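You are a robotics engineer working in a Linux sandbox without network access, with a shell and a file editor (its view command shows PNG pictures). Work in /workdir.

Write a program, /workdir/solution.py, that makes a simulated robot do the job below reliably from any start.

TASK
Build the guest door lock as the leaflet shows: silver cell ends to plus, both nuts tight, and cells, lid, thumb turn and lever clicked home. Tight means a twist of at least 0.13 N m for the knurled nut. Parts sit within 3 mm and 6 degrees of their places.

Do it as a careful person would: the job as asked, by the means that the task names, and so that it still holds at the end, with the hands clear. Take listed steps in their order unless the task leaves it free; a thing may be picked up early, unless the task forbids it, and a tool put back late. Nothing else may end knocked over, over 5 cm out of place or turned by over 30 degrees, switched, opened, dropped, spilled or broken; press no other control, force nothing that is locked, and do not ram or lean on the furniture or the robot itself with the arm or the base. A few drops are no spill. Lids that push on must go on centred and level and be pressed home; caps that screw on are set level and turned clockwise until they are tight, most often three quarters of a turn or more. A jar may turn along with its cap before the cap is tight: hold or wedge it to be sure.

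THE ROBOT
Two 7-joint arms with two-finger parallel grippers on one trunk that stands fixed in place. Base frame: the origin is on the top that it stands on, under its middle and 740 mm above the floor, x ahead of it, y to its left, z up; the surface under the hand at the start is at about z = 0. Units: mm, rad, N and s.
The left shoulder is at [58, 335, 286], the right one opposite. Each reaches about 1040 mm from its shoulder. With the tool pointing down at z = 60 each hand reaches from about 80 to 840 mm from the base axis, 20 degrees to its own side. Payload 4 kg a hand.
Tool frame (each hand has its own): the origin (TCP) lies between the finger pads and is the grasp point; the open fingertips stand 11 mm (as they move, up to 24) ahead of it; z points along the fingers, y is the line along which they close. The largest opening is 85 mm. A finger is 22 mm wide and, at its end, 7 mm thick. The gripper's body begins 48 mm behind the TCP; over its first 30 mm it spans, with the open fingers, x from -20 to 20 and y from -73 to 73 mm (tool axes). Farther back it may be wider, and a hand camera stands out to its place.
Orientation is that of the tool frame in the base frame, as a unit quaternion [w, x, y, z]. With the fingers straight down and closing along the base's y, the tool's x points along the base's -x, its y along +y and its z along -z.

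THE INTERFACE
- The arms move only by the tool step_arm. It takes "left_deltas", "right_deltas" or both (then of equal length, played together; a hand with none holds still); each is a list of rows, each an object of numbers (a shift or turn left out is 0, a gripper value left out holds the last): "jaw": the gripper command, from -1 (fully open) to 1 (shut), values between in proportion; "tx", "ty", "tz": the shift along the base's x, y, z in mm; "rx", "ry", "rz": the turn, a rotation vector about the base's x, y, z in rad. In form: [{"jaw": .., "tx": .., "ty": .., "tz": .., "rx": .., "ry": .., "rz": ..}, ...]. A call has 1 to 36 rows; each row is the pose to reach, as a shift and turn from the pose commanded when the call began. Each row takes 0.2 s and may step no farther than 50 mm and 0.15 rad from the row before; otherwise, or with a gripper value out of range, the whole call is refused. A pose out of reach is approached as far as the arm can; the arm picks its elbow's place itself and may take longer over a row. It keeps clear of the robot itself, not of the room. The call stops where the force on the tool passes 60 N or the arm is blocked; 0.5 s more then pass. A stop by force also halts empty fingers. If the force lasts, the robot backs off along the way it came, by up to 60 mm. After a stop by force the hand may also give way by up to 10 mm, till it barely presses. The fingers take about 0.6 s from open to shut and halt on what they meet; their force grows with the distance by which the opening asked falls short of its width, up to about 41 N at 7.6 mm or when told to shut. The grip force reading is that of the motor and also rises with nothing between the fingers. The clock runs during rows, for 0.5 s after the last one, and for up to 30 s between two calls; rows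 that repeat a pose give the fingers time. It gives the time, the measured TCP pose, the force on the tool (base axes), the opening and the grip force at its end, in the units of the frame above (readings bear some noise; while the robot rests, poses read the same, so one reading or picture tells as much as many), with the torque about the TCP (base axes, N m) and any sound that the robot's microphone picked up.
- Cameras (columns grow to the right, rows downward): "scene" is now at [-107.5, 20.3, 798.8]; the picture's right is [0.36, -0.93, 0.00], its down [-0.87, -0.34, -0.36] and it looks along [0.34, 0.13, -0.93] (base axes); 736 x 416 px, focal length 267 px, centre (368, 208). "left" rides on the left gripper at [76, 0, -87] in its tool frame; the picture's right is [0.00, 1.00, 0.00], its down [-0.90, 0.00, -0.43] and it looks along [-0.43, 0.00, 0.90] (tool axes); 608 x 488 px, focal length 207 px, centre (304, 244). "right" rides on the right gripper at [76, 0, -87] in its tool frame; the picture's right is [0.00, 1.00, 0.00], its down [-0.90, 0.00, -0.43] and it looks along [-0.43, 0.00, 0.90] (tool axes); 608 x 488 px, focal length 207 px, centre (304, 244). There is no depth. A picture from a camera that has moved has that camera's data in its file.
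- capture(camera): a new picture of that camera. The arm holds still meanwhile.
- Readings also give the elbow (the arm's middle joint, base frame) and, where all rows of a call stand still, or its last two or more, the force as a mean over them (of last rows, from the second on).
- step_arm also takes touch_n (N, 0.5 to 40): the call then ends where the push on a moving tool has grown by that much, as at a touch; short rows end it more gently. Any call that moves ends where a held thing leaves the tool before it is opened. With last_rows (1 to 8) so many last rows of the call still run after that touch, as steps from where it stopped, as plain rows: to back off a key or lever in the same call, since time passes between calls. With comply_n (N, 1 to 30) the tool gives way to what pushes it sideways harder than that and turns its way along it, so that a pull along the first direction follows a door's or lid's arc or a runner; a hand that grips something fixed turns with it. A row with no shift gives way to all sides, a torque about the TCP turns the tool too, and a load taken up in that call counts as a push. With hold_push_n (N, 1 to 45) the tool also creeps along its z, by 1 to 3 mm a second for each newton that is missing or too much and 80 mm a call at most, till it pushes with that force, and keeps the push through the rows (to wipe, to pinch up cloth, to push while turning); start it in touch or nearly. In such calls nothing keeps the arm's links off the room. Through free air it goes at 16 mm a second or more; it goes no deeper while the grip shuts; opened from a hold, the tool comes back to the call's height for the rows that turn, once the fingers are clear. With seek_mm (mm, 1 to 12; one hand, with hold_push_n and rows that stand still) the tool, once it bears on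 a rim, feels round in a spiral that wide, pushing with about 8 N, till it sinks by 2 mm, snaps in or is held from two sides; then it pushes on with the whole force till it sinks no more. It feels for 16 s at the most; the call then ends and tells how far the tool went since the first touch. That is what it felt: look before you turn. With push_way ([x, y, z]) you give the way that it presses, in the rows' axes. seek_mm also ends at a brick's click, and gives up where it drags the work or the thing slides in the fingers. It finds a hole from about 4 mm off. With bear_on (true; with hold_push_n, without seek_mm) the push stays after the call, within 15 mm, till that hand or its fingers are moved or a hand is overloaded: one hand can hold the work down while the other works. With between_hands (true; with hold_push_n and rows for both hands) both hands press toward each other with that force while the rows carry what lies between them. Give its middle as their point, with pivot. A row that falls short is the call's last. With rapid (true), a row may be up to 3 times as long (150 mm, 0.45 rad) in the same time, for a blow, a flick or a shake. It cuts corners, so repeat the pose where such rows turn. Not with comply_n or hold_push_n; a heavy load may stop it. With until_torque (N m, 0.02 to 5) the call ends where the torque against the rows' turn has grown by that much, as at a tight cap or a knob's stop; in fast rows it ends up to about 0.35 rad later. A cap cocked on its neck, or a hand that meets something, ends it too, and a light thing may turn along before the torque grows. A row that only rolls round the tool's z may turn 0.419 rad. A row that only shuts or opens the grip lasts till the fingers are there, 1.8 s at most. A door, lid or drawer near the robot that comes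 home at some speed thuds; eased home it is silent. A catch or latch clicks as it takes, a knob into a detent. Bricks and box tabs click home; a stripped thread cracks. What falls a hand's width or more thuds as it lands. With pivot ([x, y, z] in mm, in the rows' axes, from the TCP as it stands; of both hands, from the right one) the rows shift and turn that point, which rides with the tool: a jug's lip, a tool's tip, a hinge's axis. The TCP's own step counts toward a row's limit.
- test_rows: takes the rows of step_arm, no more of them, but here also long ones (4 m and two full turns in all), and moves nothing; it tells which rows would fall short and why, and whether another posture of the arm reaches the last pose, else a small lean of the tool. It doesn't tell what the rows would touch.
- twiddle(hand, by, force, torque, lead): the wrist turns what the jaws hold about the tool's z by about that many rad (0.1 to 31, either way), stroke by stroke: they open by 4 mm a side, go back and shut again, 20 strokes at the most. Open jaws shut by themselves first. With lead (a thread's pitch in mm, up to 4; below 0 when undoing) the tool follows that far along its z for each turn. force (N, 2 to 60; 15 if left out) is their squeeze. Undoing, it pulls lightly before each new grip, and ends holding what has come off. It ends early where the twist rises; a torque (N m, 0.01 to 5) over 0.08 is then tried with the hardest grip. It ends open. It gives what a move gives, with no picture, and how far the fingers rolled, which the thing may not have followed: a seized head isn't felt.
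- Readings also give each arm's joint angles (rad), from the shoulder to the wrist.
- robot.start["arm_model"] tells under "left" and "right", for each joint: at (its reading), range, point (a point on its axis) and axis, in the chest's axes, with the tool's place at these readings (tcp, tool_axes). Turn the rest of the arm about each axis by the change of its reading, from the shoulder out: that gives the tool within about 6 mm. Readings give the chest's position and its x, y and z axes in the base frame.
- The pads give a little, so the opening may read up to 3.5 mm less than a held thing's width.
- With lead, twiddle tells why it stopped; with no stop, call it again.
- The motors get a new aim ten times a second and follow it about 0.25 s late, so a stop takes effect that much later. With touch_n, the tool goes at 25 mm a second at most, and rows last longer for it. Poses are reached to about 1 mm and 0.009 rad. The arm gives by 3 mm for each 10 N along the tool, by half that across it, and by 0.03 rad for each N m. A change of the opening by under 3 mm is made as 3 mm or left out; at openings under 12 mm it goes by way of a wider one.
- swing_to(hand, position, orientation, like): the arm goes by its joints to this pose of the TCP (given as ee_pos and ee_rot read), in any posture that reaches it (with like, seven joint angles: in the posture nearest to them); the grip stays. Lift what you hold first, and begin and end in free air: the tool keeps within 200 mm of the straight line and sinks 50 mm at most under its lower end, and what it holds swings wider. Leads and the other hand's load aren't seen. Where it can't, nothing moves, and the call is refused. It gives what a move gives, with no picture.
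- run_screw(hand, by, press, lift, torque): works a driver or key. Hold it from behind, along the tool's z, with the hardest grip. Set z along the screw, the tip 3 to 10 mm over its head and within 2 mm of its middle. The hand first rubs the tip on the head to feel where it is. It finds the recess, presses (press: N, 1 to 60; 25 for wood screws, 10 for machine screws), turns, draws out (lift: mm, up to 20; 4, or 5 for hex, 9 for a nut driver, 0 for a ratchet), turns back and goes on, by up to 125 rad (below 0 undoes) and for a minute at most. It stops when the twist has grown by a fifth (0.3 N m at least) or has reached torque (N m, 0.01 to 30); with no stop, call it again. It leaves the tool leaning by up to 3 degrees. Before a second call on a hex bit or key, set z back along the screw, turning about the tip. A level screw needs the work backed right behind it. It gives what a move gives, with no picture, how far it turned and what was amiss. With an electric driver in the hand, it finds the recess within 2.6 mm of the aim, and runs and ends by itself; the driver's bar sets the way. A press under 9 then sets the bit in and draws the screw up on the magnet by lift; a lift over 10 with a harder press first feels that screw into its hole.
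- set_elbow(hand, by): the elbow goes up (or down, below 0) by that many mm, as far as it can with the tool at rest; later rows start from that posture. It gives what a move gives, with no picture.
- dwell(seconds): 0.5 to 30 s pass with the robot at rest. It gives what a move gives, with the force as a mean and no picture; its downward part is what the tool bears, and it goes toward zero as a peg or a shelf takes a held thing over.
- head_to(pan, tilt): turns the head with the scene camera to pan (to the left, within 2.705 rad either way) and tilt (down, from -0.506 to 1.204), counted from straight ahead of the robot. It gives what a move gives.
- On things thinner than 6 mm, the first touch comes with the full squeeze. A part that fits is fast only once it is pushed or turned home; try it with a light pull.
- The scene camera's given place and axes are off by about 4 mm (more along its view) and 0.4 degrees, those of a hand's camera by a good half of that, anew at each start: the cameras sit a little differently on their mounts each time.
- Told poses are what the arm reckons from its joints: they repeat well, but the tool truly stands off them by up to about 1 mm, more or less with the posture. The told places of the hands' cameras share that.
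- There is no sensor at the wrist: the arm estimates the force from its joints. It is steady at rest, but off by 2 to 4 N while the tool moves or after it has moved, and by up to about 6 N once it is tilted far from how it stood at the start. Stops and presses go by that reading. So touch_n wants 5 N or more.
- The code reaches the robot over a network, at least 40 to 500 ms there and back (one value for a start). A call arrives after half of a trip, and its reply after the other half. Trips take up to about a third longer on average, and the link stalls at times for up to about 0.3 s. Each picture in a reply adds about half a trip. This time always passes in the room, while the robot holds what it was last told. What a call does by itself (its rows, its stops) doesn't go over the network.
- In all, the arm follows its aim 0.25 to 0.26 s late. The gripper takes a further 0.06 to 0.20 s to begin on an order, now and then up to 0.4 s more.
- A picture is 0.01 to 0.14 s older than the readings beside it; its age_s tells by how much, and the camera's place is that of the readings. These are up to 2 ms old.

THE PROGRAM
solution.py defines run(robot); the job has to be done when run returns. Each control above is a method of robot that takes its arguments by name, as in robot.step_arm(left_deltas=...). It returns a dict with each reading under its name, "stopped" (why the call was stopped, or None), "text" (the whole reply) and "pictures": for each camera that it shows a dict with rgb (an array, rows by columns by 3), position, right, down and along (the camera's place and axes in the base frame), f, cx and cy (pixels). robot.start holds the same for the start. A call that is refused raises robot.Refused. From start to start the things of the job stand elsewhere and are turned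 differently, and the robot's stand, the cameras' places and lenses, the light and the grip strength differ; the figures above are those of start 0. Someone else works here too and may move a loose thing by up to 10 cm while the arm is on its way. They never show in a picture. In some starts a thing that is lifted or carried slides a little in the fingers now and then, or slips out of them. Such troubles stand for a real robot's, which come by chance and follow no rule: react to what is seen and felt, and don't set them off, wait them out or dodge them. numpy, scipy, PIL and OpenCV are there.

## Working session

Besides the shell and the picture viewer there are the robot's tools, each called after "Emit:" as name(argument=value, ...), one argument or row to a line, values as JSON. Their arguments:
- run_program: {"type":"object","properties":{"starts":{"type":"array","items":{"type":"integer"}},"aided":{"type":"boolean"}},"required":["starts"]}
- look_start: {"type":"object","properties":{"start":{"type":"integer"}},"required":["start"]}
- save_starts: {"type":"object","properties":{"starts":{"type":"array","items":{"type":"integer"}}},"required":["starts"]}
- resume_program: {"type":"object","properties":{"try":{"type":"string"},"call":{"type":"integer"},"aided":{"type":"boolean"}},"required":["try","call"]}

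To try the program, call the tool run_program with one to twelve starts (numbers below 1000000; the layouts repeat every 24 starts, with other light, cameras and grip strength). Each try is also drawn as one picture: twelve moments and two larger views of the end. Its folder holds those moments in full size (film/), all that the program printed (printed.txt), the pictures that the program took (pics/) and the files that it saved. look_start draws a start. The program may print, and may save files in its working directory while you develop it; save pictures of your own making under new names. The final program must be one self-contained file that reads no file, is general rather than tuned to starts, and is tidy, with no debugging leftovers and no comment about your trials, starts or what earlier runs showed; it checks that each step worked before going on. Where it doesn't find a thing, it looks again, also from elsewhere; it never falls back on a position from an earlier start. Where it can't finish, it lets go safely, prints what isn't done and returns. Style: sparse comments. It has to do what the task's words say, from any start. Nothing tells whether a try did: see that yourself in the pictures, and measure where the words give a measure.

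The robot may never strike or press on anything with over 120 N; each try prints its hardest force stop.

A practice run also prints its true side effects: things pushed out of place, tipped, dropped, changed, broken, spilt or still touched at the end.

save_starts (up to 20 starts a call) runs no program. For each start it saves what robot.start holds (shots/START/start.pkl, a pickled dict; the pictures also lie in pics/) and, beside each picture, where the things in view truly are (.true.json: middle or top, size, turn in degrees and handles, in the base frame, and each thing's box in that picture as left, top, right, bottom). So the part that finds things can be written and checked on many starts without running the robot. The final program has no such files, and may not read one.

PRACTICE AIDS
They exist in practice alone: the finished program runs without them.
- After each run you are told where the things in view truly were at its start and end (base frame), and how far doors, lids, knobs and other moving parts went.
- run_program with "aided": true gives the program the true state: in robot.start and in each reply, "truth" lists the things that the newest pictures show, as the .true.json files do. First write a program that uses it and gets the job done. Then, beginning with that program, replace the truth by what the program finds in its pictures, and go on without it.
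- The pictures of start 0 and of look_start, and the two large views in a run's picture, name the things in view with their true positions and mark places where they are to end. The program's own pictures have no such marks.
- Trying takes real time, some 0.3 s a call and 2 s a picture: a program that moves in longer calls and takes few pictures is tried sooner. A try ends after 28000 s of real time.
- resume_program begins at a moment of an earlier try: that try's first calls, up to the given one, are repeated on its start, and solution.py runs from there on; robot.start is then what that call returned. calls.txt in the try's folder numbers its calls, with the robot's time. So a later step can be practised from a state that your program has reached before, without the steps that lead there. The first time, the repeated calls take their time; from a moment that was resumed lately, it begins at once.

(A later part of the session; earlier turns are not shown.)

```bash
cd /workdir; cat src/a_geom.py src/b_shape.py src/c_models.py src/c2_grip.py
```

```text
"""Builds the guest door lock. Lengths are in mm; poses are 4 x 4 matrices in the base frame."""
import contextlib
import functools
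import itertools
from collections import namedtuple
from types import SimpleNamespace

import cv2
import numpy as np
from numpy import pi, radians
from numpy.linalg import inv, norm
from scipy.ndimage import distance_transform_edt, maximum_filter, minimum_filter, uniform_filter1d
from scipy.optimize import linprog
from scipy.spatial.distance import cdist
from scipy.spatial.transform import Rotation

# ---------------------------------------------------------------- geometry

UP = np.array([0.0, 0.0, 1.0])


def turn(x=0.0, y=0.0, z=0.0):
    pose = np.eye(4)
    pose[:3, :3] = cv2.Rodrigues(np.array([x, y, z], float))[0]
    return pose


def shift(x=0.0, y=0.0, z=0.0):
    pose = np.eye(4)
    pose[:3, 3] = x, y, z
    return pose


def flat(x, y, z, yaw):
    return shift(x, y, z) @ turn(z=yaw)


def apply(pose, points):
    return np.asarray(points, float) @ pose[:3, :3].T + pose[:3, 3]


def rotvec(pose):
    return Rotation.from_matrix(pose[:3, :3]).as_rotvec()


def twist(step):
    return shift(*step[:3]) @ turn(*step[3:])


def untwist(pose):
    return np.r_[pose[:3, 3], rotvec(pose)]


def yaw_of(pose):
    return np.arctan2(pose[1, 0], pose[0, 0])


def wrap(angle, period=2 * pi):
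    return (angle + period / 2) % period - period / 2


def unit(v):
    return v / (norm(v) + 1e-12)


def tilted(way):
    """The least turn that takes z to that direction."""
    axis = np.cross(UP, way)
    return turn(*(unit(axis) if axis.any() else np.array([1, 0, 0])) * np.arccos(np.clip(unit(way)[2], -1, 1)))


def raised(pose, dz):
    return shift(z=dz) @ pose


def angle_between(a, b):
    return norm(rotvec(a @ inv(b)))


DOWN = turn(y=pi)

# ---------------------------------------------------------------- shapes

# A box, or with an axis a cylinder. Its edges count in a fit with the weight "trust".
Solid = namedtuple('Solid', 'lo hi stuff axis trust')


def box(x, y, z, stuff, axis=None, trust=1.0):
    """A span is (from, to) or a half width."""
    spans = np.array([s if np.ndim(s) else (-s, s) for s in (x, y, z)], float)
    return Solid(spans.min(1), spans.max(1), stuff, axis, trust)


def post(x, y, radius, z, stuff, trust=1.0):
    return box((x - radius, x + radius), (y - radius, y + radius), z, stuff, 2, trust)


def on(z):
    """The span of a mark on a face at height z."""
    return z, z + 0.05


class Shape:
    def __init__(self, solids, spacing=1.5):
        self.solids = solids
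        self.spacing = spacing
        self.lo = np.array([s.lo for s in solids])
        self.hi = np.array([s.hi for s in solids])
        self.stuff = np.array([STUFFS.index(s.stuff) for s in solids])
        self.bulky = (self.hi - self.lo).min(1) > 0.1
        self.low, self.high = self.lo.min(0), self.hi.max(0)
        self.middle, self.radius = (self.low + self.high) / 2, norm(self.high - self.low) / 2

    def cast(self, eye, rays):
        """For unit rays from the eye: how far they go, and the solid and face they meet."""
        best, met = np.full(len(rays), np.inf), np.zeros(len(rays), int)
        faces = np.zeros(len(rays), int)
        rays = np.where(np.abs(rays) < 1e-9, 1e-9, rays)
        for i, s in enumerate(self.solids):
            a, b = (s.lo - eye) / rays, (s.hi - eye) / rays
            enter, leave = np.minimum(a, b), np.maximum(a, b).min(1)
            face, enter = enter.argmax(1), enter.max(1)
            if s.axis is not None:
                across = [k for k in range(3) if k != s.axis]
                start, way = (eye - (s.lo + s.hi) / 2)[across], rays[:, across]
                radius = (s.hi - s.lo)[across].mean() / 2 - 0.01
                a, b = (way ** 2).sum(1), way @ start
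                gap = b * b - a * (start @ start - radius ** 2)
                root = np.sqrt(np.maximum(gap, 0))
                face = np.where((-b - root) / a > enter, 3, face)
                enter = np.maximum(enter, (-b - root) / a)
                leave = np.where(gap > 0, np.minimum(leave, (root - b) / a), -np.inf)
            hit = (enter < leave) & (enter > 0) & (enter < best)
            best[hit], met[hit], faces[hit] = enter[hit], i, face[hit]
        return best, met, faces

    def edges(self, eye):
        """Points on the edges and outlines, with their directions, solids and edge numbers."""
        found = []
        for i, s in enumerate(self.solids):
            if not s.trust:
                continue
            size, unit = s.hi - s.lo, np.eye(3)
            ends = [(1,) if size[k] < 0.1 else (0, 1) for k in range(3)]
            lines = []
            if s.axis is None:
                for k in range(3):
                    u, v = (k + 1) % 3, (k + 2) % 3
                    lines += [(k, a * unit[u] + b * unit[v]) for a in ends[u] for b in ends[v]]
            else:
                k, u, v = s.axis, (s.axis + 1) % 3, (s.axis + 2) % 3
                angles = np.linspace(0, 2 * pi, max(12, int(pi * size[u] / self.spacing)), False)
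                cos, sin = np.cos(angles)[:, None], np.sin(angles)[:, None]
                ring = (1 + cos) / 2 * unit[u] + (1 + sin) / 2 * unit[v]
                found += [(s.lo + (ring + a * unit[k]) * size, cos * unit[v] - sin * unit[u], i)
                          for a in ends[k]]
                off = eye - (s.lo + s.hi) / 2
                spread = np.arccos(min(1.0, size[u] / 2 / (np.hypot(off[u], off[v]) + 1e-9)))
                for a in np.arctan2(off[v], off[u]) + np.array([-spread, spread]):
                    lines.append((k, (1 + np.cos(a)) / 2 * unit[u] + (1 + np.sin(a)) / 2 * unit[v]))
            for k, corner in lines:
                if size[k] > 2.5:
                    count = int(np.clip(size[k] / self.spacing, 2, 50))
                    along = np.linspace(1, size[k] - 1, count)[:, None] * unit[k]
                    found.append((s.lo + corner * size + along, np.tile(unit[k], (count, 1)), i))
        counts = [len(f[0]) for f in found]
        return (np.vstack([f[0] for f in found]), np.vstack([f[1] for f in found]),
                np.repeat([f[2] for f in found], counts), np.repeat(np.arange(len(found)), counts))

    def skin(self):
        """Points on the surface, closer together on small solids."""
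        found = []
        for s in itertools.compress(self.solids, self.bulky):
            half = (s.hi - s.lo) / 2
            spacing = np.clip(np.median(half) / 2.2, 3, 10)
            grid = np.meshgrid(*[np.linspace(-1, 1, int(2 * h / spacing) + 2) for h in half])
            points = np.stack(grid, -1).reshape(-1, 3)
            points = points[np.abs(points).max(1) == 1]
            if s.axis is not None:
                across = [k for k in range(3) if k != s.axis]
                points[:, across] /= np.maximum(norm(points[:, across], axis=1), 1)[:, None]
            found.append(s.lo + (1 + points) * half)
        points = np.vstack(found)
        return points[self.distance(points) > -0.3]

    def distance(self, points):
        """How far the points are from the shape; below 0 inside it."""
        best = np.full(len(points), np.inf)
        for s in itertools.compress(self.solids, self.bulky):
            off, half = np.abs(points - (s.lo + s.hi) / 2), (s.hi - s.lo) / 2
            if s.axis is None:
                out = off - half
            else:
                u, v = (s.axis + 1) % 3, (s.axis + 2) % 3
                out = np.c_[np.hypot(off[:, u], off[:, v]) - half[u], off[:, s.axis] - half[s.axis]]
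            best = np.minimum(best, norm(np.maximum(out, 0), axis=1) + np.minimum(out.max(1), 0))
        return best


class Thing:
    def __init__(self, kind, pose, shape=None):
        self.kind, self.pose, self.shape = kind, pose, shape or SHAPES[kind]

    @property
    def middle(self):
        return apply(self.pose, self.shape.middle)

    @property
    def skin(self):
        return apply(self.pose, self.shape.skin)

    def cast(self, eye, rays, limits):
        """The rays that meet the thing within their limits, how far they go, and the stuff and face they meet."""
        off, back = self.middle - eye, inv(self.pose)
        near = np.flatnonzero(off @ off - (rays @ off) ** 2 < self.shape.radius ** 2)
        if not len(near):
            return near, near, near, near
        far, met, face = self.shape.cast(apply(back, eye), rays[near] @ back[:3, :3].T)
        hit = far < limits[near]
        return near[hit], far[hit], self.shape.stuff[met[hit]], face[hit]

    def gap(self, points, enough=15.0):
        """The least distance from the points, as far as it is under enough."""
        local = apply(inv(self.pose), points)
        local = local[((local > self.shape.low - enough) & (local < self.shape.high + enough)).all(1)]
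        return min(enough, self.shape.distance(local).min()) if len(local) else enough

# ---------------------------------------------------------------- the kit
# Each thing's origin lies under its middle. The door's x runs towards the cells, its y towards its label.

STUFFS = ['table', 'door', 'wood', 'brass', 'green', 'blue', 'red', 'steel', 'grey', 'black', 'white']
LETTERS = (70, 25)
WORK_AREA = (350, 600)
TOP, PLATE, COVER_TOP = 60.0, 64.0, 86.0
SPINDLE_X, TAILPIECE_X, STUD_XS = -101.4, -57.4, (-140.5, 15.6)
SIGNS = (-1, 1)
SHAPES = {
    'door': Shape([
        box(185, (-60, 70), (16, TOP), 'door'),
        box(151.4, 24, (TOP, PLATE), 'steel'),
        box((91.7, 148.3), (41.7, 58.3), on(TOP), 'white'),
        *[box((s * 132, s * 168), (-80, 90), (0, 16), 'wood', trust=0) for s in SIGNS],
        box((-113, -89), (-68, -60), (30, 46), 'brass', trust=0),
        box((SPINDLE_X - 24, SPINDLE_X + 24), 24, (PLATE, 68), 'steel', trust=0),
        *[box((48, 138), (s * 22.5, s * 24), (PLATE, 67.5), 'steel', trust=0) for s in SIGNS],
        *[post(x, y, 3.45, (PLATE, 68), 'brass') for x, y in ((-36.4, 14), (-36.4, -14), (-4.4, 7), (-4.4, -14))],
        *[post(x, y, 1.5, (68, 73), 'brass', 0) for x, y in ((-36.4, -14), (-4.4, 7))],
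        *[post(x, 0, 3.9, (PLATE, 83.3), 'steel') for x in STUD_XS],
        *[post(x, 0, 2.3, (83.3, 95), 'steel', 0.3) for x in STUD_XS],
    ]),
    'cassette': Shape([
        box(20, 20, (0, 12), 'grey'),
        post(0, 0, 13, (12, 14), 'brass'),
        box(5.7, 5.7, on(14), 'black', trust=0.2),
    ]),
    'board': Shape([
        box(22, 21, (0, 1.5), 'green'),
        box(8.9, 9.8, (1.5, 12.6), 'steel'),
        box((-6, 11.6), (14.4, 18.8), (1.5, 5), 'white'),
        *[box((x - 3, x + 3), (y - 2.5, y + 2.5), (1.5, 2.6), 'black', trust=0.7)
          for x, y in ((-17, 10), (-17, 0), (0, -16), (15, -8))],
    ]),
    'block': Shape([box(75, 20, (0, 26), 'wood')]),
    'spindle': Shape([box(4, 4, (0, 70), 'steel')]),
    'tailpiece': Shape([box(3, 3, (0, 56), 'brass')]),
    'holder': Shape([
        box((-53.5, 58.5), 22, (0, 2.4), 'black'),
        *[box((2.5 + s * 54.2, 2.5 + s * 56), 22, (2.4, 13.6), 'black') for s in SIGNS],
        *[box((-51.7, 56.7), (s * 19.8, s * 22), (2.4, 11.4), 'black') for s in SIGNS],
        box((1.5, 3.5), 19.8, (2.4, 13.4), 'black', trust=0.5),
        box((-51.7, 56.7), 3, (2.4, 10.2), 'black', trust=0.5),
        box((-58.5, -53.5), 6, (0, 6.5), 'red'),
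    ]),
    'cell': Shape([
        box((-25, 12), 7, (0, 14), 'blue', 0),
        box((12, 25), 7, (0, 14), 'steel', 0),
    ]),
    'cover': Shape([
        box(91.5, 28, (0, 26), 'brass'),
        *[post(x, 0, radius, on(26), 'black') for x, radius in ((-76.7, 2.7), (-38.4, 6.9), (5.6, 5.4), (79.3, 2.9))],
    ]),
    'nut': Shape([
        post(0, 0, 8.9, (0, 11.5), 'steel'),
        post(0, 0, 7.6, (11.5, 13.3), 'steel', 0.3),
    ], spacing=0.8),
    'lid': Shape([box(62.7, 27.8, (0, 26), 'grey')]),
    'thumb turn': Shape([
        post(0, 0, 11.8, (0, 6), 'brass'),
        box(17, 6.1, (6, 20.8), 'brass'),
        box(15.8, 4.8, (20.8, 22), 'brass', trust=0.3),
    ]),
    'lever': Shape([
        post(0, 0, 12.8, (0, 44.6), 'brass'),
        box(9.8, (5, 113), (35, 42.4), 'brass'),
        box(6.3, (5, 115), (32.2, 44.7), 'brass'),
    ]),
    'rest': Shape([box(66.5, 20, (0, 8.5), 'wood')]),
    'prop': Shape([box(6.5, 12, (0, 31.5), 'wood'), box((-109.5, -103.5), 3, (0, 11.5), 'steel')]),
}
FOLDS = {'cassette': 4, 'spindle': 4, 'tailpiece': 4, 'nut': 12, 'thumb turn': 2, 'block': 2, 'rest': 2}
# Which of its own directions a thing can have up as it lies. The first is how it is laid out.
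X, Y, Z = np.eye(3)
RESTS = {
    'cassette': [Z, -Z, X], 'board': [Z, -Z], 'spindle': [X], 'tailpiece': [X], 'holder': [Z, -Z, Y, -Y],
    'cell': [Z], 'cover': [Z, -Z, Y, -Y], 'nut': [Z, -Z, X], 'lid': [Z, -Z, Y, -Y],
    'thumb turn': [Z, -Z, Y - 0.38 * Z], 'lever': [X - Y / 37, -X - Y / 37, -Z, Z - 0.315 * Y],
    'block': [Z], 'rest': [Z], 'prop': [],
}
KIT = [*RESTS, 'cell', 'cell', 'cell', 'nut', 'rest']
PINS = ('spindle', 'tailpiece')
# Things that stand in or on another, and where.
STANDS = {'spindle': ('block', shift(-50, 0, 6)), 'tailpiece': ('block', shift(z=6)), 'prop': ('rest', shift(60, 0, 8.5))}


def alike(kind):
    """The turns that leave a thing looking the same."""
    count = FOLDS.get(kind, 1)
    turns = [turn(z=2 * pi * k / count) for k in range(count)]
    if kind in PINS:
        turns += [shift(z=SHAPES[kind].high[2]) @ turn(x=pi) @ same for same in turns]
    return turns


def lying(kind, up):
    """The pose of a thing that lies on z = 0 with its middle over the origin."""
    shape = SHAPES[kind]
    pose = tilted(up).T @ shift(*-shape.middle)
    return raised(pose, -apply(pose, shape.skin)[:, 2].min())


def tip_reach(opening):
    """How far the fingertips stand ahead of the TCP."""
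    return float(np.interp(opening, [0, 8, 21, 42, 64, 85], [24.4, 24.7, 24.5, 22.6, 18.3, 11.2]))


@functools.cache
def gripper(opening):
    half, tip = opening / 2, tip_reach(opening)
    solids = [box(20, 42, (-103, -48), 'black', trust=0),
              box((-55, -20), 18, (-125, -85), 'black', trust=0),
              box((60, 99), 18, (-135, -88), 'black', trust=0),
              box((-45, 85), 50, (-178, -133), 'white', trust=0),
              post(0, 0, 40, (-135, -100), 'black', 0),
              post(0, 0, 46, (-310, -178), 'white', 0)]
    for s in SIGNS:
        solids += [box(11, (s * half, s * (half + 6.7)), (tip - 37.5, tip), 'black'),
                   box(9, (s * (half + 6), s * (half + 13)), (tip - 40, tip - 6), 'black', trust=0),
                   box(14.5, (s * (half + 1), s * (half + 20)), (tip - 50, tip - 36), 'black', trust=0),
                   box(14.5, (s * (half + 10), s * (half + 35)), (tip - 62, tip - 44), 'black', trust=0),
                   box(19.5, (s * (half / 2 + 1), s * (half / 2 + 47)), (-62, tip - 56), 'black', trust=0),
                   box(19.5, (s * 10, s * 72), (-90, -55), 'black', trust=0)]
    return Shape(solids)
```

```bash
cd /workdir; cat src/d_view.py src/e_find.py
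```

```text
# ---------------------------------------------------------------- pictures

MOUNT = shift(75.8, 0, -86.8) @ turn(y=-np.arcsin(0.43)) @ turn(z=pi / 2)


class View:
    def __init__(self, picture, bench, arm=None):
        self.bench, self.arm = bench, arm
        self.f, self.centre = picture['f'], np.array([picture['cx'], picture['cy']]) - 0.5
        self.rgb = cv2.GaussianBlur(picture['rgb'][..., :3].astype(np.float32), (0, 0), 0.6)
        self.size = np.array(self.rgb.shape[1::-1])
        self.told = np.eye(4)
        self.told[:3] = np.array([picture[k] for k in ('right', 'down', 'along', 'position')]).T
        hands = {a: a.hand for a in bench.arms}
        self.hand = hands.get(arm)
        self.robot = [bench.body, *hands.values(), *[link for a in bench.arms for link in a.links]]

    @property
    def pose(self):
        return self.hand.pose @ self.arm.camera.pose if self.arm else self.told

    def project(self, points):
        local = apply(inv(self.pose), points)
        depth = np.maximum(local[..., 2:], 1e-3)
        return self.centre + self.f * local[..., :2] / depth, depth[..., 0]

    def rays(self, pixels):
        rays = np.c_[(pixels - self.centre) / self.f, np.ones(len(pixels))] @ self.pose[:3, :3].T
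        return rays / norm(rays, axis=1)[:, None]

    def inside(self, pixels, border=3):
        return ((pixels > border) & (pixels < self.size - 1 - border)).all(-1)

    def cast(self, pixels, things):
        """What the things should show at these pixels: range, stuff and a number for the face."""
        eye, rays = self.pose[:3, 3], self.rays(pixels)
        best = np.where(rays[:, 2] < 0, eye[2] / np.maximum(-rays[:, 2], 1e-6), 1e6)
        stuff, label = np.zeros(len(rays), int), np.full(len(rays), -1)
        for n, thing in enumerate(things):
            met, far, shown, face = thing.cast(eye, rays, best)
            best[met], stuff[met], label[met] = far, shown, n * 1000 + shown * 4 + face
        return best, stuff, label

    def across(self, points, ways):
        """Pixels of edge points, the edges' normals in the picture, and pixels per mm along the edge."""
        pixels = self.project(points)[0]
        along = (self.project(points + 0.1 * ways)[0] - pixels) * 10
        length = norm(along, axis=1) + 1e-9
        return pixels, np.c_[-along[:, 1], along[:, 0]] / length[:, None], length


def sample(image, pixels):
    pixels = pixels.astype(np.float32)
    return cv2.remap(image, pixels[..., 0], pixels[..., 1], cv2.INTER_LINEAR, borderMode=cv2.BORDER_REPLICATE)


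class Outline:
    """The edges of a thing that a view should show."""

    def __init__(self, thing, view, others):
        self.thing, self.view = thing, view
        eye = view.pose[:3, 3]
        points, ways, solid, edge = thing.shape.edges(apply(inv(thing.pose), eye))
        world = apply(thing.pose, points)
        pixels, normal, length = view.across(world, ways @ thing.pose[:3, :3].T)
        keep = np.flatnonzero(view.inside(pixels) & (length > 0.15))
        pixels, normal = pixels[keep], normal[keep]
        things = [thing] + [t for t in others + view.robot if t is not thing]
        probes = pixels + np.array([0, -0.3, 0.3, -2, 2])[:, None, None] * normal
        far, stuff, label = (a.reshape(5, -1) for a in view.cast(probes.reshape(-1, 2), things))
        reach = norm(world[keep] - eye, axis=1)
        seen = (far[0] > reach - 0.5) & ((label[1] != label[2]) | (np.abs(far[1] - far[2]) > 3))
        seen &= ((label[3:] // 1000 <= 0) | (far[3:] > reach - 3)).all(0)
        lone = (label[1] == label[3]) & (label[2] == label[4])
        weight = np.array([s.trust for s in thing.shape.solids], float)[solid[keep]]
        weight *= np.where(lone, 1, 0.15) * np.where(stuff[1] == stuff[2], 0.4, 1)
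        weight *= np.where(world[keep, 2] < 0.7, 0.3, 1) * np.minimum(1, length[keep] * thing.shape.spacing / 1.5)
        keep = keep[seen]
        self.points, self.ways, self.solid, self.edge = points[keep], ways[keep], solid[keep], edge[keep]
        self.weight, self.sides = weight[seen], stuff[1:3, seen]

    def profile(self, reach):
        """The points, the edge strength every half pixel to either side of them, and their pixels per mm."""
        view, pose = self.view, self.thing.pose
        world = apply(pose, self.points)
        pixels, normal, _ = view.across(world, self.ways @ pose[:3, :3].T)
        steps = np.arange(-reach - 1, reach + 1.01, 0.5)
        colours = sample(view.rgb, pixels[:, None] + steps[:, None] * normal[:, None])
        slope = colours[:, 2:] - colours[:, :-2]
        for lag in SIGNS:
            slope = slope + 0.5 * np.roll(slope, lag, 0) * (np.roll(self.edge, lag) == self.edge)[:, None, None]
        camera = view.pose
        depth = (world - camera[:3, 3]) @ camera[:3, 2]
        gain = np.c_[normal * view.f, -((pixels - view.centre) * normal).sum(1)] / depth[:, None]
        return world, norm(slope, axis=2) / 2.25, gain @ camera[:3, :3].T

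    def measure(self, reach):
        """The points, how far off the best edge within reach is and how clear, and their pixels per mm."""
        world, strength, gain = self.profile(reach)
        left, mid, right = strength[:, :-2], strength[:, 1:-1], strength[:, 2:]
        steps = np.arange(-reach, reach + 0.01, 0.5)
        merit = (mid >= left) * (mid > right) * mid / (mid + 25) / (1 + (steps / reach) ** 2 * 2)
        rows, best = np.arange(len(mid)), merit.argmax(1)
        left, mid, right = left[rows, best], mid[rows, best], right[rows, best]
        offset = steps[best] + 0.25 * np.clip((right - left) / (2 * mid - left - right + 1e-6), -1, 1)
        return world, offset, (merit[rows, best] > 0) * mid ** 2 / (mid ** 2 + 100), gain


def jacobian(frame, points, gain):
    """Pixel offsets per twist of the points in that frame."""
    axes = frame[:3, :3]
    return np.c_[gain @ axes, np.cross(points - frame[:3, 3], gain) @ axes]


def robust(offset, reach):
    return 1 / (1 + (offset / (0.5 * reach - 0.25)) ** 2) ** 2


# A freedom in a fit: the mover's pose may twist in the frame, by about sigma along and about each axis.
Play = namedtuple('Play', 'mover frame sigma')


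def play(mover, frame, along, about):
    return Play(mover, frame, np.r_[np.broadcast_to(along, 3), np.broadcast_to(about, 3)] + 1e-6)


def fit(things, views, others, plays, reaches=(4, 3, 2, 1.5, 1.5)):
    """Moves things, hands and cameras until the things' edges lie on those in the pictures."""
    firsts = [p.mover.pose for p in plays]
    sigma = np.concatenate([p.sigma for p in plays])
    state = np.zeros(len(sigma))
    for count, reach in enumerate(reaches):
        if count % 2 == 0:
            outlines = [Outline(t, v, things + others) for v in views for t in things
                        if t.kind != 'hand' or t is v.hand]
        matrix, vector = np.diag(sigma ** -2), -state / sigma ** 2
        for outline in outlines:
            if len(outline.points) < 3:
                continue
            view = outline.view
            world, offset, clear, gain = outline.measure(reach)
            slopes = np.zeros((len(world), len(sigma)))
            for k, (mover, frame, _) in enumerate(plays):
                sign = (mover is outline.thing) - (mover is view.hand)
                if view.arm and mover is view.arm.camera:
                    sign, frame = -1, view.hand.pose @ frame
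                if sign:
                    slopes[:, 6 * k:6 * k + 6] = sign * jacobian(frame, world, gain)
            weight = outline.weight * clear * robust(offset, reach) / 0.5 ** 2
            matrix += slopes.T @ (slopes * weight[:, None])
            vector += slopes.T @ (weight * offset)
        state += np.linalg.solve(matrix, vector)
        for (mover, frame, _), first, step in zip(plays, firsts, state.reshape(-1, 6)):
            mover.pose = frame @ twist(step) @ inv(frame) @ first
    return state.reshape(-1, 6)


def sweep(thing, views, others, frame, spans, count=13):
    """Tries the thing on a grid of twists in the frame and leaves it where its edges fit best."""
    axes = [np.linspace(-s, s, count) if s else [0.0] for s in spans]
    grid = np.array(list(itertools.product(*axes)))
    score = np.zeros(len(grid))
    for view in views:
        outline = Outline(thing, view, others)
        if len(outline.points) < 3:
            continue
        world, strength, gain = outline.profile(24)
        merit = uniform_filter1d(strength ** 2 / (strength ** 2 + 150), 3, axis=1)
        rows = np.arange(0, len(world), len(world) // 400 + 1)
        at = np.rint(2 * grid @ jacobian(frame, world, gain)[rows].T).astype(int) + merit.shape[1] // 2
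        score += merit[rows, np.clip(at, 0, merit.shape[1] - 1)] @ outline.weight[rows]
    score *= 1 - 0.03 * ((grid / np.maximum(spans, 1e-9)) ** 2).sum(1)
    thing.pose = frame @ twist(grid[score.argmax()]) @ inv(frame) @ thing.pose


def edge_support(thing, views, others):
    """The share of the thing's edges that the views show where they should be."""
    found = expected = 0.0
    for view in views:
        outline = Outline(thing, view, others)
        if len(outline.points) >= 3:
            _, offset, clear, _ = outline.measure(2)
            found += outline.weight @ (clear * robust(offset, 3))
            expected += outline.weight.sum()
    return found / (expected + 3)

# ---------------------------------------------------------------- colours

# A small network that tells the stuffs apart, in light and in shade. A row is one unit: eleven
# weights for the cues and a bias, in hundredths, then its votes for the stuffs, in tenths.
NET = np.array('''
    4   19 -142   10   72 -406    1  -52  -28   11 -364   43   42   90  -25  -76  -65   69  -31   99    1  -65   -3
  -31  471 -798  110  132 -999   13   43   63   73  358    5 -101    5   40  -28   -5   -3   16   50   40  -32    8
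   45  125  -75   37   56   17  -56  -19   98   35  -52   -8  -99   86   96   12  -42  -28   33   -7  -50    7    9
 -105  -21 -304   42   77 -999  -27   84  106 -130 -238    3   21    2  -89  -34  -13  -16   68  -85  -32  112   46
  -18   42  -50   37  -26  104   10    2  118  -18 -173    6    7  -49  -58   53  -27   38    4   99    3  -16  -58
   55 -118  237  -45  -85  396    7  -23  -22  527 -999  -11   19   35  -18  -25   32   14   18   42 -120  -14   14
   49   -7  187   50    2  -41   -1  -55   -3   26  123   44   85  -99  -14   53   40  -11  -17  -85  -38  -21   75
  -48 -158 -469  -15 -152 -580    8   -7   27  -15 -460  -30  -30  -36   64   -2   -1   39    7   33  -99  -55   84
   48  324 -571   55  182 -224   47   -6  -86  103   83  -40   99    0   -4   50    5   12   -1  -62  -83   26   -6
   -6 -169   -4   29 -101 -125  -28   35   34   26  858   31   71   -5   18  -25   16   41  -25    3   17  -99  -16
   16  -16   57   -3   66  277   -3  -12   25  176 -328   19   86   -7   -8   64   -4  -88  -63  -99   69   -5   54
  -49 -191 -282  -57 -115 -506    7  -71   21  180  168   25  -18  -53    9   23  -48   23   11  -16   99   39  -78
   -9  -62   82  -36  -31 -116  -89 -114  -34  -15  116   51   21    4  -53   13  -13  -45  -57   24   13    6   99
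   14  -61   -7   74  215  357  -11   34  -35  133  329  -42  -35  -31  -21  -28   -5   -1   -1   75   99   -3  -83
  -45   -5  511   41 -149  443   -9   -8   71 -170  312   62   21    7  -99   25   68   29  -46   58  -40    8  -43
   29   19  201   33    5  139  -12   65  -56   67   63    9  -99  -50  -51   92   38  -79  -34   22   45   26   85
    0    0    0    0    0    0    0    0    0    0    0  100   22  -19   43  -21  -15   -5  -18   20   15   -1  -21
'''.split(), np.float32).reshape(-1, 12 + len(STUFFS))


def tint(rgb, table):
    """Brightness, redness and greenness against the table."""
    red, green, blue = np.moveaxis(np.log((rgb / table + 0.12) / 1.12), -1, 0)
    return np.stack([(red + green + blue) / 3, red - blue, green - (red + blue) / 2], -1)


def table_colour(colours):
    """The commonest pale colour."""
    colours = colours[::len(colours) // 1500 + 1] + 1
    tints = tint(colours, np.median(colours, 0)) / [0.15, 0.03, 0.02]
    near = cdist(tints, tints) < 1
    return np.median(colours[near[(near.sum(1) * colours[:, 2] ** 2).argmax()]], 0)


def likeness(tints):
    """How much each pixel looks like each stuff, from 0 to 1. The room around the bench counts as white."""
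    near, wide = (cv2.GaussianBlur(tints, (0, 0), sigma) for sigma in (1.5, 5))
    rough = cv2.morphologyEx(tints[..., 0], cv2.MORPH_GRADIENT, np.ones((3, 3)))
    cues = np.dstack([tints, near, rough, cv2.GaussianBlur(rough, (0, 0), 2), (tints - wide)[..., 0], wide[..., 1:]])
    votes = np.maximum(cues.reshape(-1, 11) @ NET[:, :11].T + NET[:, 11], 0) @ NET[:, 12:] / 1000
    odds = np.exp(votes - votes.max(1, keepdims=True))
    return 2 - 2 / (1 + odds / odds.sum(1, keepdims=True))


class Canvas:
    """What each second pixel of a view looks like, and what the known things would show there."""

    def __init__(self, view, things):
        self.view, self.eye, self.size = view, view.pose[:3, 3], view.size // 2
        pixels = np.indices(self.size[::-1]).reshape(2, -1).T[:, ::-1] * 2 + 0.5
        self.rays = view.rays(pixels).astype(np.float32)
        self.far, self.stuff, label = view.cast(pixels, view.robot + things)
        colours = cv2.resize(view.rgb, tuple(self.size), interpolation=cv2.INTER_AREA)
        off = np.abs(self.eye + self.rays * self.far[:, None] - view.bench.middle)
        bare = (self.stuff == 0) & (self.far < 3 * self.eye[2]) & (off[:, :2] < WORK_AREA).all(1)
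        self.looks = likeness(tint(colours, table_colour(colours.reshape(-1, 3)[bare | (bare.sum() < 100)])))
        self.on_robot = (label >= 0) & (label < 1000 * len(view.robot))
        self.paint()

    def paint(self, *things):
        for thing in things:
            met, far, stuff, _ = thing.cast(self.eye, self.rays, self.far)
            self.far[met], self.stuff[met] = far, stuff
        edges = cv2.morphologyEx(np.uint8(self.stuff).reshape(self.size[::-1]), cv2.MORPH_GRADIENT, np.ones((5, 5)))
        self.explained = np.maximum(self.looks[np.arange(len(self.stuff)), self.stuff], self.on_robot)
        self.explained = np.maximum(self.explained, (edges.ravel() > 0) * self.looks[:, STUFFS.index('steel')])

    def spill(self, at, shape):
        """How far these pixels show unexplained stuff of that shape, or the room."""
        alike = self.looks[at[:, None], [*{*shape.stuff[shape.bulky], STUFFS.index('white')}]].sum(1)
        return (1 - self.explained[at]) * np.minimum(1, alike + 0.2)

    def gains(self, thing):
        """The pixels that would show the thing, and how much better that would explain each."""
        met, _, stuff, _ = thing.cast(self.eye, self.rays, self.far)
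        return met, self.looks[met, stuff] - self.explained[met]

    def lacks(self, thing):
        """Whether there is plainly bare table where a known thing should be."""
        met = thing.cast(self.eye, self.rays, self.far + 0.1)[0]
        return len(met) > 40 and norm(thing.middle - self.eye) < 350 and self.looks[met, 0].mean() > 0.85

    def around(self, at):
        mask = np.zeros(self.size[::-1], np.uint8)
        mask.flat[at] = 1
        return np.flatnonzero(cv2.dilate(mask, np.ones((9, 9))) > cv2.dilate(mask, np.ones((5, 5))))

    def locate(self, points):
        """The points in view, their pixels, and weights by how near they are."""
        pixels, depth = self.view.project(points)
        seen = np.flatnonzero(self.view.inside(pixels) & (depth > 10))
        at = (pixels[seen] / 2).astype(int) @ [1, self.size[0]]
        reach = norm(points[seen] - self.eye, axis=1)
        free = reach < self.far[at] + 4
        return seen[free], at[free], (300 / reach[free]) ** 2


def colour_match(thing, canvases):
    gains = np.concatenate([canvas.gains(thing)[1] for canvas in canvases])
    return gains.sum() / (len(gains) + 10)


def strangeness(thing, canvases):
    """How far the thing seems to be a piece of something larger."""
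    rings = np.concatenate([c.spill(c.around(c.gains(thing)[0]), thing.shape) for c in canvases])
    return rings.sum() / (len(rings) + 1)


def lettering(lid, views):
    """How well the words on the lid read along its x."""
    words = cv2.putText(np.zeros((90, 330), np.float32), '4 x AA', (10, 75), cv2.FONT_HERSHEY_SIMPLEX, 2.5, 1, 11)
    words = cv2.copyMakeBorder(words[np.ix_(words.any(1), np.arange(*np.flatnonzero(words.any(0))[[0, -1]]))], 8, 8, 8, 8, 0)
    words = cv2.GaussianBlur(cv2.resize(words, LETTERS, interpolation=cv2.INTER_AREA), (0, 0), 1)
    x, y = np.meshgrid(np.arange(-22, 22, 0.5), np.arange(10, -10, -0.5))
    face = apply(lid.pose, np.dstack([x, y, np.full(x.shape, 26)]))
    patches = [sample(view.rgb, view.project(face)[0]).mean(2) for view in views]
    return sum(max(0, cv2.matchTemplate(patch, words, cv2.TM_CCOEFF_NORMED).max()) ** 4 for patch in patches)


def stencils(thing, cell):
    """Seen from above: where the thing shows each of its main stuffs, and a ring around it."""
    half = int(thing.shape.radius / cell) + 5
    x, y = (np.indices((2 * half + 1,) * 2) - half) * cell
    rays = np.c_[x.ravel() / 1e5, y.ravel() / 1e5, -np.ones(x.size)]
    met, _, stuff, _ = thing.cast(1e5 * UP, rays / norm(rays, axis=1)[:, None], np.full(x.size, np.inf))
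    shown = np.full(x.shape, -1)
    shown.flat[met] = stuff
    counts = np.bincount(stuff)
    masks = {s: np.float32(shown == s) / len(met) for s in np.argsort(-counts)[:2] if counts[s] > len(met) / 10}
    ring = np.float32(maximum_filter(shown >= 0, 9) & ~maximum_filter(shown >= 0, 5))
    return masks, 0.7 * ring / ring.sum()


def likely_poses(kind, up, canvases, ground, count):
    """Scores and poses, lying on a grid of ground points, at which a thing best explains the colours."""
    thing, cell = Thing(kind, lying(kind, up)), ground[1, 0, 0] - ground[0, 0, 0]
    masks, ring = stencils(thing, cell)
    points = ground.reshape(-1, 3) + UP * thing.middle[2]
    gains, weights = np.zeros((len(masks) + 1, len(points))), np.full(len(points), 0.1)
    for canvas in canvases:
        seen, at, weight = canvas.locate(points)
        gains[:-1, seen] += weight * (canvas.looks[at[:, None], list(masks)].T - canvas.explained[at])
        gains[-1, seen] += weight * canvas.spill(at, thing.shape)
        weights[seen] += weight
    layers = list(zip(np.float32(gains / weights).reshape(-1, *ground.shape[:2]), [*masks.values(), -ring]))
    yaws = np.arange(0, 2 * pi / (FOLDS.get(kind, 1) if up[2] else 1) - 0.01, min(0.26, 12 / thing.shape.radius))
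    scores = []
    for yaw in yaws:
        spin = cv2.getRotationMatrix2D((len(ring) // 2,) * 2, np.degrees(yaw), 1)
        scores.append(sum(cv2.filter2D(image, -1, cv2.warpAffine(mask, spin, ring.shape), borderType=cv2.BORDER_CONSTANT)
                          for image, mask in layers))
    best, found = np.max(scores, 0), []
    for _ in range(count):
        at = np.unravel_index(best.argmax(), best.shape)
        found.append((best[at], flat(*ground[at], yaws[np.argmax([s[at] for s in scores])]) @ thing.pose))
        best[norm(ground[..., :2] - ground[at][:2], axis=2) < max(15, thing.shape.radius * 0.6)] = -1
    return found
```

```bash
cd /workdir; cat src/g_arm.py src/h_plan.py
```

```text
# ---------------------------------------------------------------- arms

UPPER_ARM, FOREARM, WRIST_TO_TCP = 421.0, 314.5, 309.5
TRAVEL_Z = 210.0
SWIVELS = sorted(np.linspace(-1.2, 1.2, 13), key=abs)
MAST = np.linspace((0, 0, 0), (-110, 0, 830), 22)


class Trouble(Exception):
    """A step did not work out."""


class NoWay(Trouble):
    """The robot refused a move."""


class Lost(Trouble):
    """A part has to be looked for, near where it last was."""

    def __init__(self, part, why):
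        super().__init__(why)
        self.part = part


def unstopped(stopped):
    if stopped:
        raise Trouble(stopped)


def between(a, b, part):
    step = np.r_[b[:3, 3] - a[:3, 3], rotvec(b @ inv(a))] * part
    pose = turn(*step[3:]) @ a
    pose[:3, 3] = a[:3, 3] + step[:3]
    return pose


def line(start, goals, step, angle=0.13):
    poses = []
    for goal in goals:
        length = max(norm(goal[:3, 3] - start[:3, 3]) / step, angle_between(goal, start) / angle)
        count = max(1, int(np.ceil(length)))
        poses += [between(start, goal, (k + 1) / count) for k in range(count)]
        start = goal
    return poses


def aloft(tool):
    return raised(tool, max(0.0, TRAVEL_Z - tool[2, 3]))


def lean(tool):
    return np.arccos(np.clip(-tool[2, 2], -1, 1))


def along_links(points):
    return np.vstack([np.linspace(a, b, 10) for a, b in zip(points, points[1:])])


class Arm:
    def __init__(self, bench, side):
        self.bench, self.side = bench, side
        self.sign = 1 if side == 'left' else -1
        model = bench.robot.start['arm_model'][side]
        self.shoulder = np.array(bench.reading['chest position']) + [*model['point'][0][:2], model['point'][1][2]]
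        self.limits = np.array(model['range'])
        self.signs = np.array([-self.sign, 1, self.sign, 1, self.sign, 1, self.sign])
        self.flange = np.eye(4)
        self.flange[:3, :3] = self.chain(self.joints)[1][:3, :3].T @ self.tool[:3, :3]
        self.camera = SimpleNamespace(pose=MOUNT)
        self.parked = False
        self.load = self.hold = None
        self.heard = ''

    def read(self, name):
        return np.array(self.bench.reading[f'{self.side}_{name}'], float)

    @property
    def tool(self):
        pose = shift(*self.read('ee_pos'))
        pose[:3, :3] = Rotation.from_quat(np.roll(self.read('ee_rot'), -1)).as_matrix()
        return pose

    @property
    def joints(self):
        return self.read('joint angles')

    @property
    def opening(self):
        return float(self.read('opening'))

    @property
    def hand(self):
        return Thing('hand', self.tool, gripper(round(self.opening, 1)))

    @property
    def links(self):
        points = self.chain(self.joints)[0]
        return [Thing('link', shift(*a) @ tilted(b - a), Shape([post(0, 0, 56, (-50, norm(b - a) + 50), 'white', 0)]))
                for a, b in zip(points[:2], points[1:])]

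    def chain(self, joints):
        """Shoulder, elbow, wrist and TCP at these joint angles, and the tool's pose."""
        q = joints * self.signs
        pose, points = shift(*self.shoulder), [self.shoulder]
        for k, length in enumerate((UPPER_ARM, FOREARM, WRIST_TO_TCP)):
            pose = pose @ turn(z=q[2 * k]) @ turn(y=q[2 * k + 1]) @ shift(z=length)
            points.append(pose[:3, 3])
        return np.array(points), pose @ turn(z=q[6]) @ self.flange

    def span(self, tool):
        return norm(tool[:3, 3] - WRIST_TO_TCP * tool[:3, 2] - self.shoulder)

    def solve(self, tool, swivel):
        """Joint angles for a pose, with the elbow swung by that angle from its highest place."""
        wrist = tool[:3, 3] - WRIST_TO_TCP * tool[:3, 2] - self.shoulder
        span, way = np.clip(norm(wrist), 200, 734), unit(wrist)
        along = (UPPER_ARM ** 2 - FOREARM ** 2 + span ** 2) / (2 * span)
        side = unit(np.cross(UP, way))
        out = np.cos(swivel) * np.cross(way, side) + np.sin(swivel) * side
        elbow = along * way + np.sqrt(UPPER_ARM ** 2 - along ** 2) * out
        frame, q = np.eye(4), []
        for k, link in enumerate((elbow, wrist - elbow, tool[:3, 2])):
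            x, y, z = unit(link) @ frame[:3, :3]
            roll, bend = np.arctan2(y, x), np.arccos(np.clip(z, -1, 1))
            if k == 0 and abs(bend) < 0.02:
                roll = np.arctan2(way[1], way[0])
            if k != 1 and np.cos(roll - (np.arctan2(way[1], way[0]) if k == 0 else 0)) < -0.3:
                roll, bend = wrap(roll + pi), -bend
            frame = frame @ turn(z=roll) @ turn(y=bend)
            q += [roll, bend]
        return np.r_[q, yaw_of(inv(frame) @ tool @ inv(self.flange))] * self.signs

    def allows(self, joints):
        """Within the joints' ranges, clear of the mast, and the elbow no farther out than shoulder or wrist."""
        slack = np.minimum(joints - self.limits[:, 0], self.limits[:, 1] - joints)
        if (slack < [0.2, 0.1, 0.2, 0.02, 0.2, 0.08, 0.25]).any():
            return False
        points = self.chain(joints)[0]
        shoulder, elbow, wrist, _ = self.sign * points[:, 1]
        return elbow < max(shoulder, wrist) + 2 and cdist(along_links(points)[:-3], MAST).min() > 100

    def posture(self, *tools):
        """Joint angles for the first pose, with a swivel that suits all of them, and how awkward that is."""
        spans = [self.span(tool) for tool in tools]
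        slack = min(min(spans) - 250, 724 - max(spans))
        if slack > 0:
            for swivel in SWIVELS:
                if all(self.allows(self.solve(tool, swivel)) for tool in tools):
                    joints = self.solve(tools[0], swivel)
                    strain = np.maximum(np.abs(joints[[2, 3, 6]]) - [0.4, 2.3, 2.2], 0) @ [1, 10, 1]
                    return joints, max(0, 1 - slack / 40) + swivel ** 2 + strain
        return None, np.inf

    def joints_for(self, *tools):
        joints = self.posture(*tools)[0]
        if joints is None:
            raise NoWay('out of reach')
        return joints

    def call(self, name, **args):
        try:
            reply = self.bench.reading = getattr(self.bench.robot, name)(**args)
        except self.bench.robot.Refused as refusal:
            raise NoWay(str(refusal)) from None
        self.heard += reply['text']
        self.parked = False
        if self.load:
            self.load.pose = self.tool @ self.hold
            if 'left the tool' in (reply['stopped'] or '') or self.opening < 1.5:
                part, self.load = self.load, None
                raise Lost(part, 'it slipped out')
        return reply['stopped']

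    def rows(self, poses, opening=None, **options):
        """Runs through the poses, one to a row. Returns why it stopped, if it did."""
        start, stopped = self.tool, None
        while poses and not stopped:
            batch, poses, rows = poses[:36], poses[36:], []
            for pose in batch:
                step = np.r_[pose[:3, 3] - start[:3, 3], rotvec(pose @ inv(start))]
                rows.append(dict(zip(('tx', 'ty', 'tz', 'rx', 'ry', 'rz'), map(float, step))))
                if opening is not None:
                    rows[-1]['jaw'] = float(np.clip(1 - opening / 42.5, -1, 1))
            stopped = self.call('step_arm', **{self.side + '_deltas': rows}, **options)
            start = batch[-1]
        return stopped

    def move(self, *goals, step=40.0, rest=0, opening=None, **options):
        return self.rows(line(self.tool, goals, step) + [goals[-1]] * rest, opening, **options)

    def set_jaws(self, opening):
        return self.rows([self.tool] * 3, opening)

    def reach(self, goal, step):
        """Moves to a pose and takes out what it falls short by."""
        for _ in range(3):
            unstopped(self.move(goal, step=step))
            if norm((self.tool - goal)[:3, 3] * [1, 1, 0.25]) < 0.4:
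                break
        if norm((self.tool - goal)[:3, 3]) > 3:
            raise NoWay('the arm falls short')

    def lower(self, tool, force):
        """Goes straight down until it pushes with that force. Tells how far over the pose it ends."""
        self.move(raised(self.tool, min(0, tool[2, 3] - self.tool[2, 3]) - force - 4), step=3, touch_n=force)
        return self.tool[2, 3] - tool[2, 3]

    def seek(self):
        self.rows([self.tool] * 5, hold_push_n=10, seek_mm=4, push_way=[0, 0, -1])

    def click(self, tool):
        """Presses down until something clicks home."""
        for force in (30, 38):
            height = self.lower(tool, force)
            trace('  click', force, round(height, 1), [l for l in self.heard.split('\n') if 'heard' in l])  # dbg
            if 'snap' in self.heard or 'click' in self.heard:
                return height < 3.5
        return False

    def let_go(self, opening):
        self.load = None
        self.set_jaws(max(opening, self.opening))
        unstopped(self.move(raised(self.tool, 25), step=6))

    def swing(self, tool, joints, splits=2):
        quaternion = np.roll(Rotation.from_matrix(tool[:3, :3]).as_quat(), 1)
        try:
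            unstopped(self.call('swing_to', hand=self.side, position=tool[:3, 3].tolist(),
                                orientation=quaternion.tolist(), like=joints.tolist()))
        except NoWay:
            if not splits:
                raise
            halfway = (self.joints + joints) / 2
            self.swing(aloft(self.chain(halfway)[1]), halfway, 0)
            self.swing(tool, joints, splits - 1)

    def roll(self, angle):
        """Turns the last joint alone; in rows, the elbow would swing out."""
        self.swing(self.tool @ turn(z=angle * self.signs[6]), self.joints + angle * np.eye(7)[6], 0)

    def rise(self):
        if self.tool[2, 3] < TRAVEL_Z - 5:
            unstopped(self.move(aloft(self.tool)))

    def park(self):
        """Goes up high over its own base, where the other arm passes under it."""
        if not self.parked:
            self.rise()
            joints = np.array([-0.2 * self.sign, 0.08, 0, 0.85, 0, 1.55, 0]) * self.signs
            joints[6] = np.clip(self.joints[6], -1.6, 1.6)
            self.swing(self.chain(joints)[1], joints)
            self.parked = True

    def look(self):
        return View(self.bench.robot.capture(camera=self.side)['pictures'][self.side], self.bench, self)

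# ---------------------------------------------------------------- grips

# A way to hold a part: the tool's pose in the part's frame.
Grip = namedtuple('Grip', 'tool width cost')
# A grip at one place, for one arm. The part's pose there is the like-looking one that the grip is meant for.
Way = namedtuple('Way', 'cost arm grip part tool opening joints')


def pinch(x, y, z, width, depth, cost=0.0, frame=np.eye(4)):
    """Grips that close along the frame's y on a point, with the fingertips about depth past it."""
    return [Grip(shift(x, y, z) @ frame @ turn(y=pitch) @ DOWN @ turn(z=flip)
                 @ shift(slide, 0, depth - less - tip_reach(width)), width, cost + 0.6 * less + 0.04 * slide ** 2)
            for pitch in radians(range(-180, 180, 15)) for flip in (0, pi)
            for less in np.linspace(0, min(depth - 1.5, 5), 3) for slide in (0, -4, 4, -7, 7)]


def by_corners(z, width):
    """Grips with the corners of the fingertips, for a pin that lies flat."""
    return [Grip(shift(1.3 - width / 2, 0, z) @ turn(y=pi / 4) @ DOWN @ shift(x=-11) @ turn(z=flip)
                 @ shift(z=-tip_reach(width)), width, 1) for flip in (0, pi)]


ACROSS = turn(z=pi / 2)
GRIPS = {
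    'cassette': pinch(0, 0, 9, 40, 3.8),
    'board': pinch(0, 0, 8.5, 17.8, 4, frame=ACROSS) + pinch(0, 0, 9.5, 19.6, 3, 0.7),
    'spindle': pinch(0, 0, 60, 8, 10) + by_corners(58, 8),
    'tailpiece': pinch(0, 0, 47, 6, 9) + by_corners(46, 6),
    'holder': [g for x in (0, -18, 18, -35, 35) for g in pinch(2.5 + x, 0, 8.5, 44, 3.5, abs(x) / 15)],
    'cell': [g for x in (0, -10, 10) for g in pinch(x, 0, 7, 14, 3, abs(x) / 10)]
    + pinch(0, 0, 7, 50, 4.5, 2, ACROSS) + [g for s in SIGNS for g in pinch(0, 0, 7, 51.5, 4.5, 5, turn(z=s * 1.3))],
    'cover': [g for x in (0, -25, 25, -50, 50, -68, 68, -82, 82) for g in pinch(x, 0, 15, 56, 9, (x / 25) ** 2)],
    'nut': pinch(0, 0, 7, 17.6, 4.5),
    'lid': [g for x in (0, -20, 20, -40, 40) for g in pinch(x, 0, 15, 56, 9, abs(x) / 15)],
    'thumb turn': pinch(0, 0, 14, 12.2, 6),
    'lever': pinch(0, 0, 33, 25.6, 9, frame=ACROSS)
    + [g for y in (60, 75, 90) for g in pinch(0, y, 38.5, 12.5, 7, y / 60, turn(x=pi / 2))],
}


def tilt_cost(tool):
    return 7 * lean(tool) ** 2


class Station:
    """A pose at which a part is to be taken or left."""

    def __init__(self, bench, part, pose, spares, most_lean=0.9):
        self.bench, self.part, self.spares = bench, part, spares
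        self.poses = pose @ np.array(alike(part.kind))
        self.most_lean = most_lean
        self.found, self.crowded = {}, {}

    def upright(self, grip):
        """The part's poses for which the tool points well down and closes about level."""
        tools = self.poses @ grip.tool
        good = (-tools[:, 2, 2] > np.cos(self.most_lean)) & (np.abs(tools[:, 2, 1]) < 0.25)
        return [(k, self.poses[k], tools[k]) for k in np.flatnonzero(good)]

    def least(self, grip):
        return min((tilt_cost(tool) for *_, tool in self.upright(grip)), default=np.inf)

    def ways(self, arm, grip):
        key = arm.side, id(grip)
        if key not in self.found:
            self.found[key] = []
            for k, pose, tool in self.upright(grip):
                joints, cost = arm.posture(aloft(tool), tool)
                if joints is None or self.bench.shunned(arm, tool):
                    continue
                if (k, id(grip)) not in self.crowded:
                    self.crowded[k, id(grip)] = self.room(tool, grip.width)
                crowding, opening = self.crowded[k, id(grip)]
                if crowding < np.inf:
                    self.found[key].append(Way(cost + crowding + tilt_cost(tool), arm, grip, pose, tool, opening, joints))
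        return self.found[key]

    def room(self, tool, width):
        """The opening for which the fingers have most room, after its cost."""
        crowding = lambda opening: self.bench.crowding(tool, opening, self.part)
        shut, openings = crowding(width), [min(85.0, width + spare) for spare in self.spares]
        if shut == np.inf:
            return shut, width
        return min((max(shut, crowding(opening)) + n, opening) for n, opening in enumerate(openings))


def best_ways(arms, grips, *stations, count=1, limit=np.inf):
    """The cheapest ways through all the stations with one grip, as (cost, ways)."""
    found = []
    bounds = [(grip.cost + sum(s.least(grip) for s in stations), grip) for grip in grips]
    for bound, grip in sorted(bounds, key=lambda pair: pair[0]):
        if bound >= (found[count - 1][0] if len(found) >= count else limit):
            break
        for arm in arms:
            if all(station.ways(arm, grip) for station in stations):
                for ways in itertools.product(*[station.ways(arm, grip) for station in stations]):
                    rolls = np.abs(np.diff([arm.joints[6]] + [way.joints[6] for way in ways]))
                    cost = grip.cost + 0.7 * arm.parked + sum(way.cost for way in ways) + 0.15 * rolls.sum()
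                    if cost < limit:
                        found.append((cost, ways))
        found = sorted(found, key=lambda pair: pair[0])[:count]
    return found


def plan_handover(arms, grips, source, target):
    """Ways to take a part with one arm and leave it with the other, and its pose in the air between."""
    best = np.inf, None
    for giver, taker in (arms, arms[::-1]):
        takes, leaves = best_ways([giver], grips, source, count=30), best_ways([taker], grips, target, count=10)
        pairs = [(a + b, first, second) for a, (first,) in takes for b, (second,) in leaves]
        for cost, first, second in sorted(pairs, key=lambda pair: pair[0]):
            if cost >= best[0]:
                break
            hands = [Thing('hand', w.grip.tool, gripper(min(85.0, w.grip.width + 24))) for w in (first, second)]
            if hands[0].gap(hands[1].skin, 30) < 28:
                continue
            down = unit(first.grip.tool[:3, 2] + second.grip.tool[:3, 2])
            level = turn(*Rotation.align_vectors([-UP], [down])[0].as_rotvec())
            for yaw in np.linspace(-pi, pi, 24, False):
                air = flat(400, 0, 250, yaw) @ level @ shift(*-(first.grip.tool + second.grip.tool)[:3, 3] / 2)
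                postures = [w.arm.posture(air @ w.grip.tool) for w in (first, second)]
                total = cost + sum(p[1] for p in postures)
                if total < np.inf:
                    links = [along_links(w.arm.chain(p[0])[0])[:-4] for w, p in zip((first, second), postures)]
                    total += 2 + 2 * giver.sign * (air @ first.grip.tool)[1, 2]
                    if total < best[0] and cdist(*links).min() > 150:
                        best = total, (first, air, second)
    return best


def plan_detour(bench, grips, source, target):
    """Ways to lay a part down elsewhere, or another way up, so that it is easier to fit from there."""
    part, arms = source.part, bench.arms
    takes = {}
    for _, (way,) in best_ways(arms, grips, source, count=1000):
        tool = way.grip.tool
        takes.setdefault((way.arm, tool[:3, 3] @ tool[:3, 2] // 2.5, *tool[:3, :3].round(1).flat), way.grip)
    takes, options = list(takes.values())[:40], []
    ups = RESTS[part.kind][:1 if part.pose[2, 2] > 0.9 or part.kind == 'lever' else None]
    for (x, y), up in itertools.product(bench.free_spots(part), ups):
        period = 2 * pi / (FOLDS.get(part.kind, 1) if up[2] else 1)
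        for yaw in np.arange(0, period - 0.01, pi / 4):
            pose = flat(x, y, 0.5, yaw) @ lying(part.kind, up)
            stop = Station(bench, part, pose, (6,))
            if bench.has_room(part, pose):
                options += [(cost + 6 * np.arccos(up[2]), ways, pose)
                            for cost, ways in best_ways(arms, takes, source, stop)]
    best = np.inf, None
    for cost, ways, pose in sorted(options, key=lambda option: option[0])[:8]:
        onward = best_ways(arms, grips, Station(bench, part, pose, (14,)), target, limit=10)
        best = min(best, (cost + (onward[0][0] if onward else 10), ways), key=lambda pair: pair[0])
    return best
```

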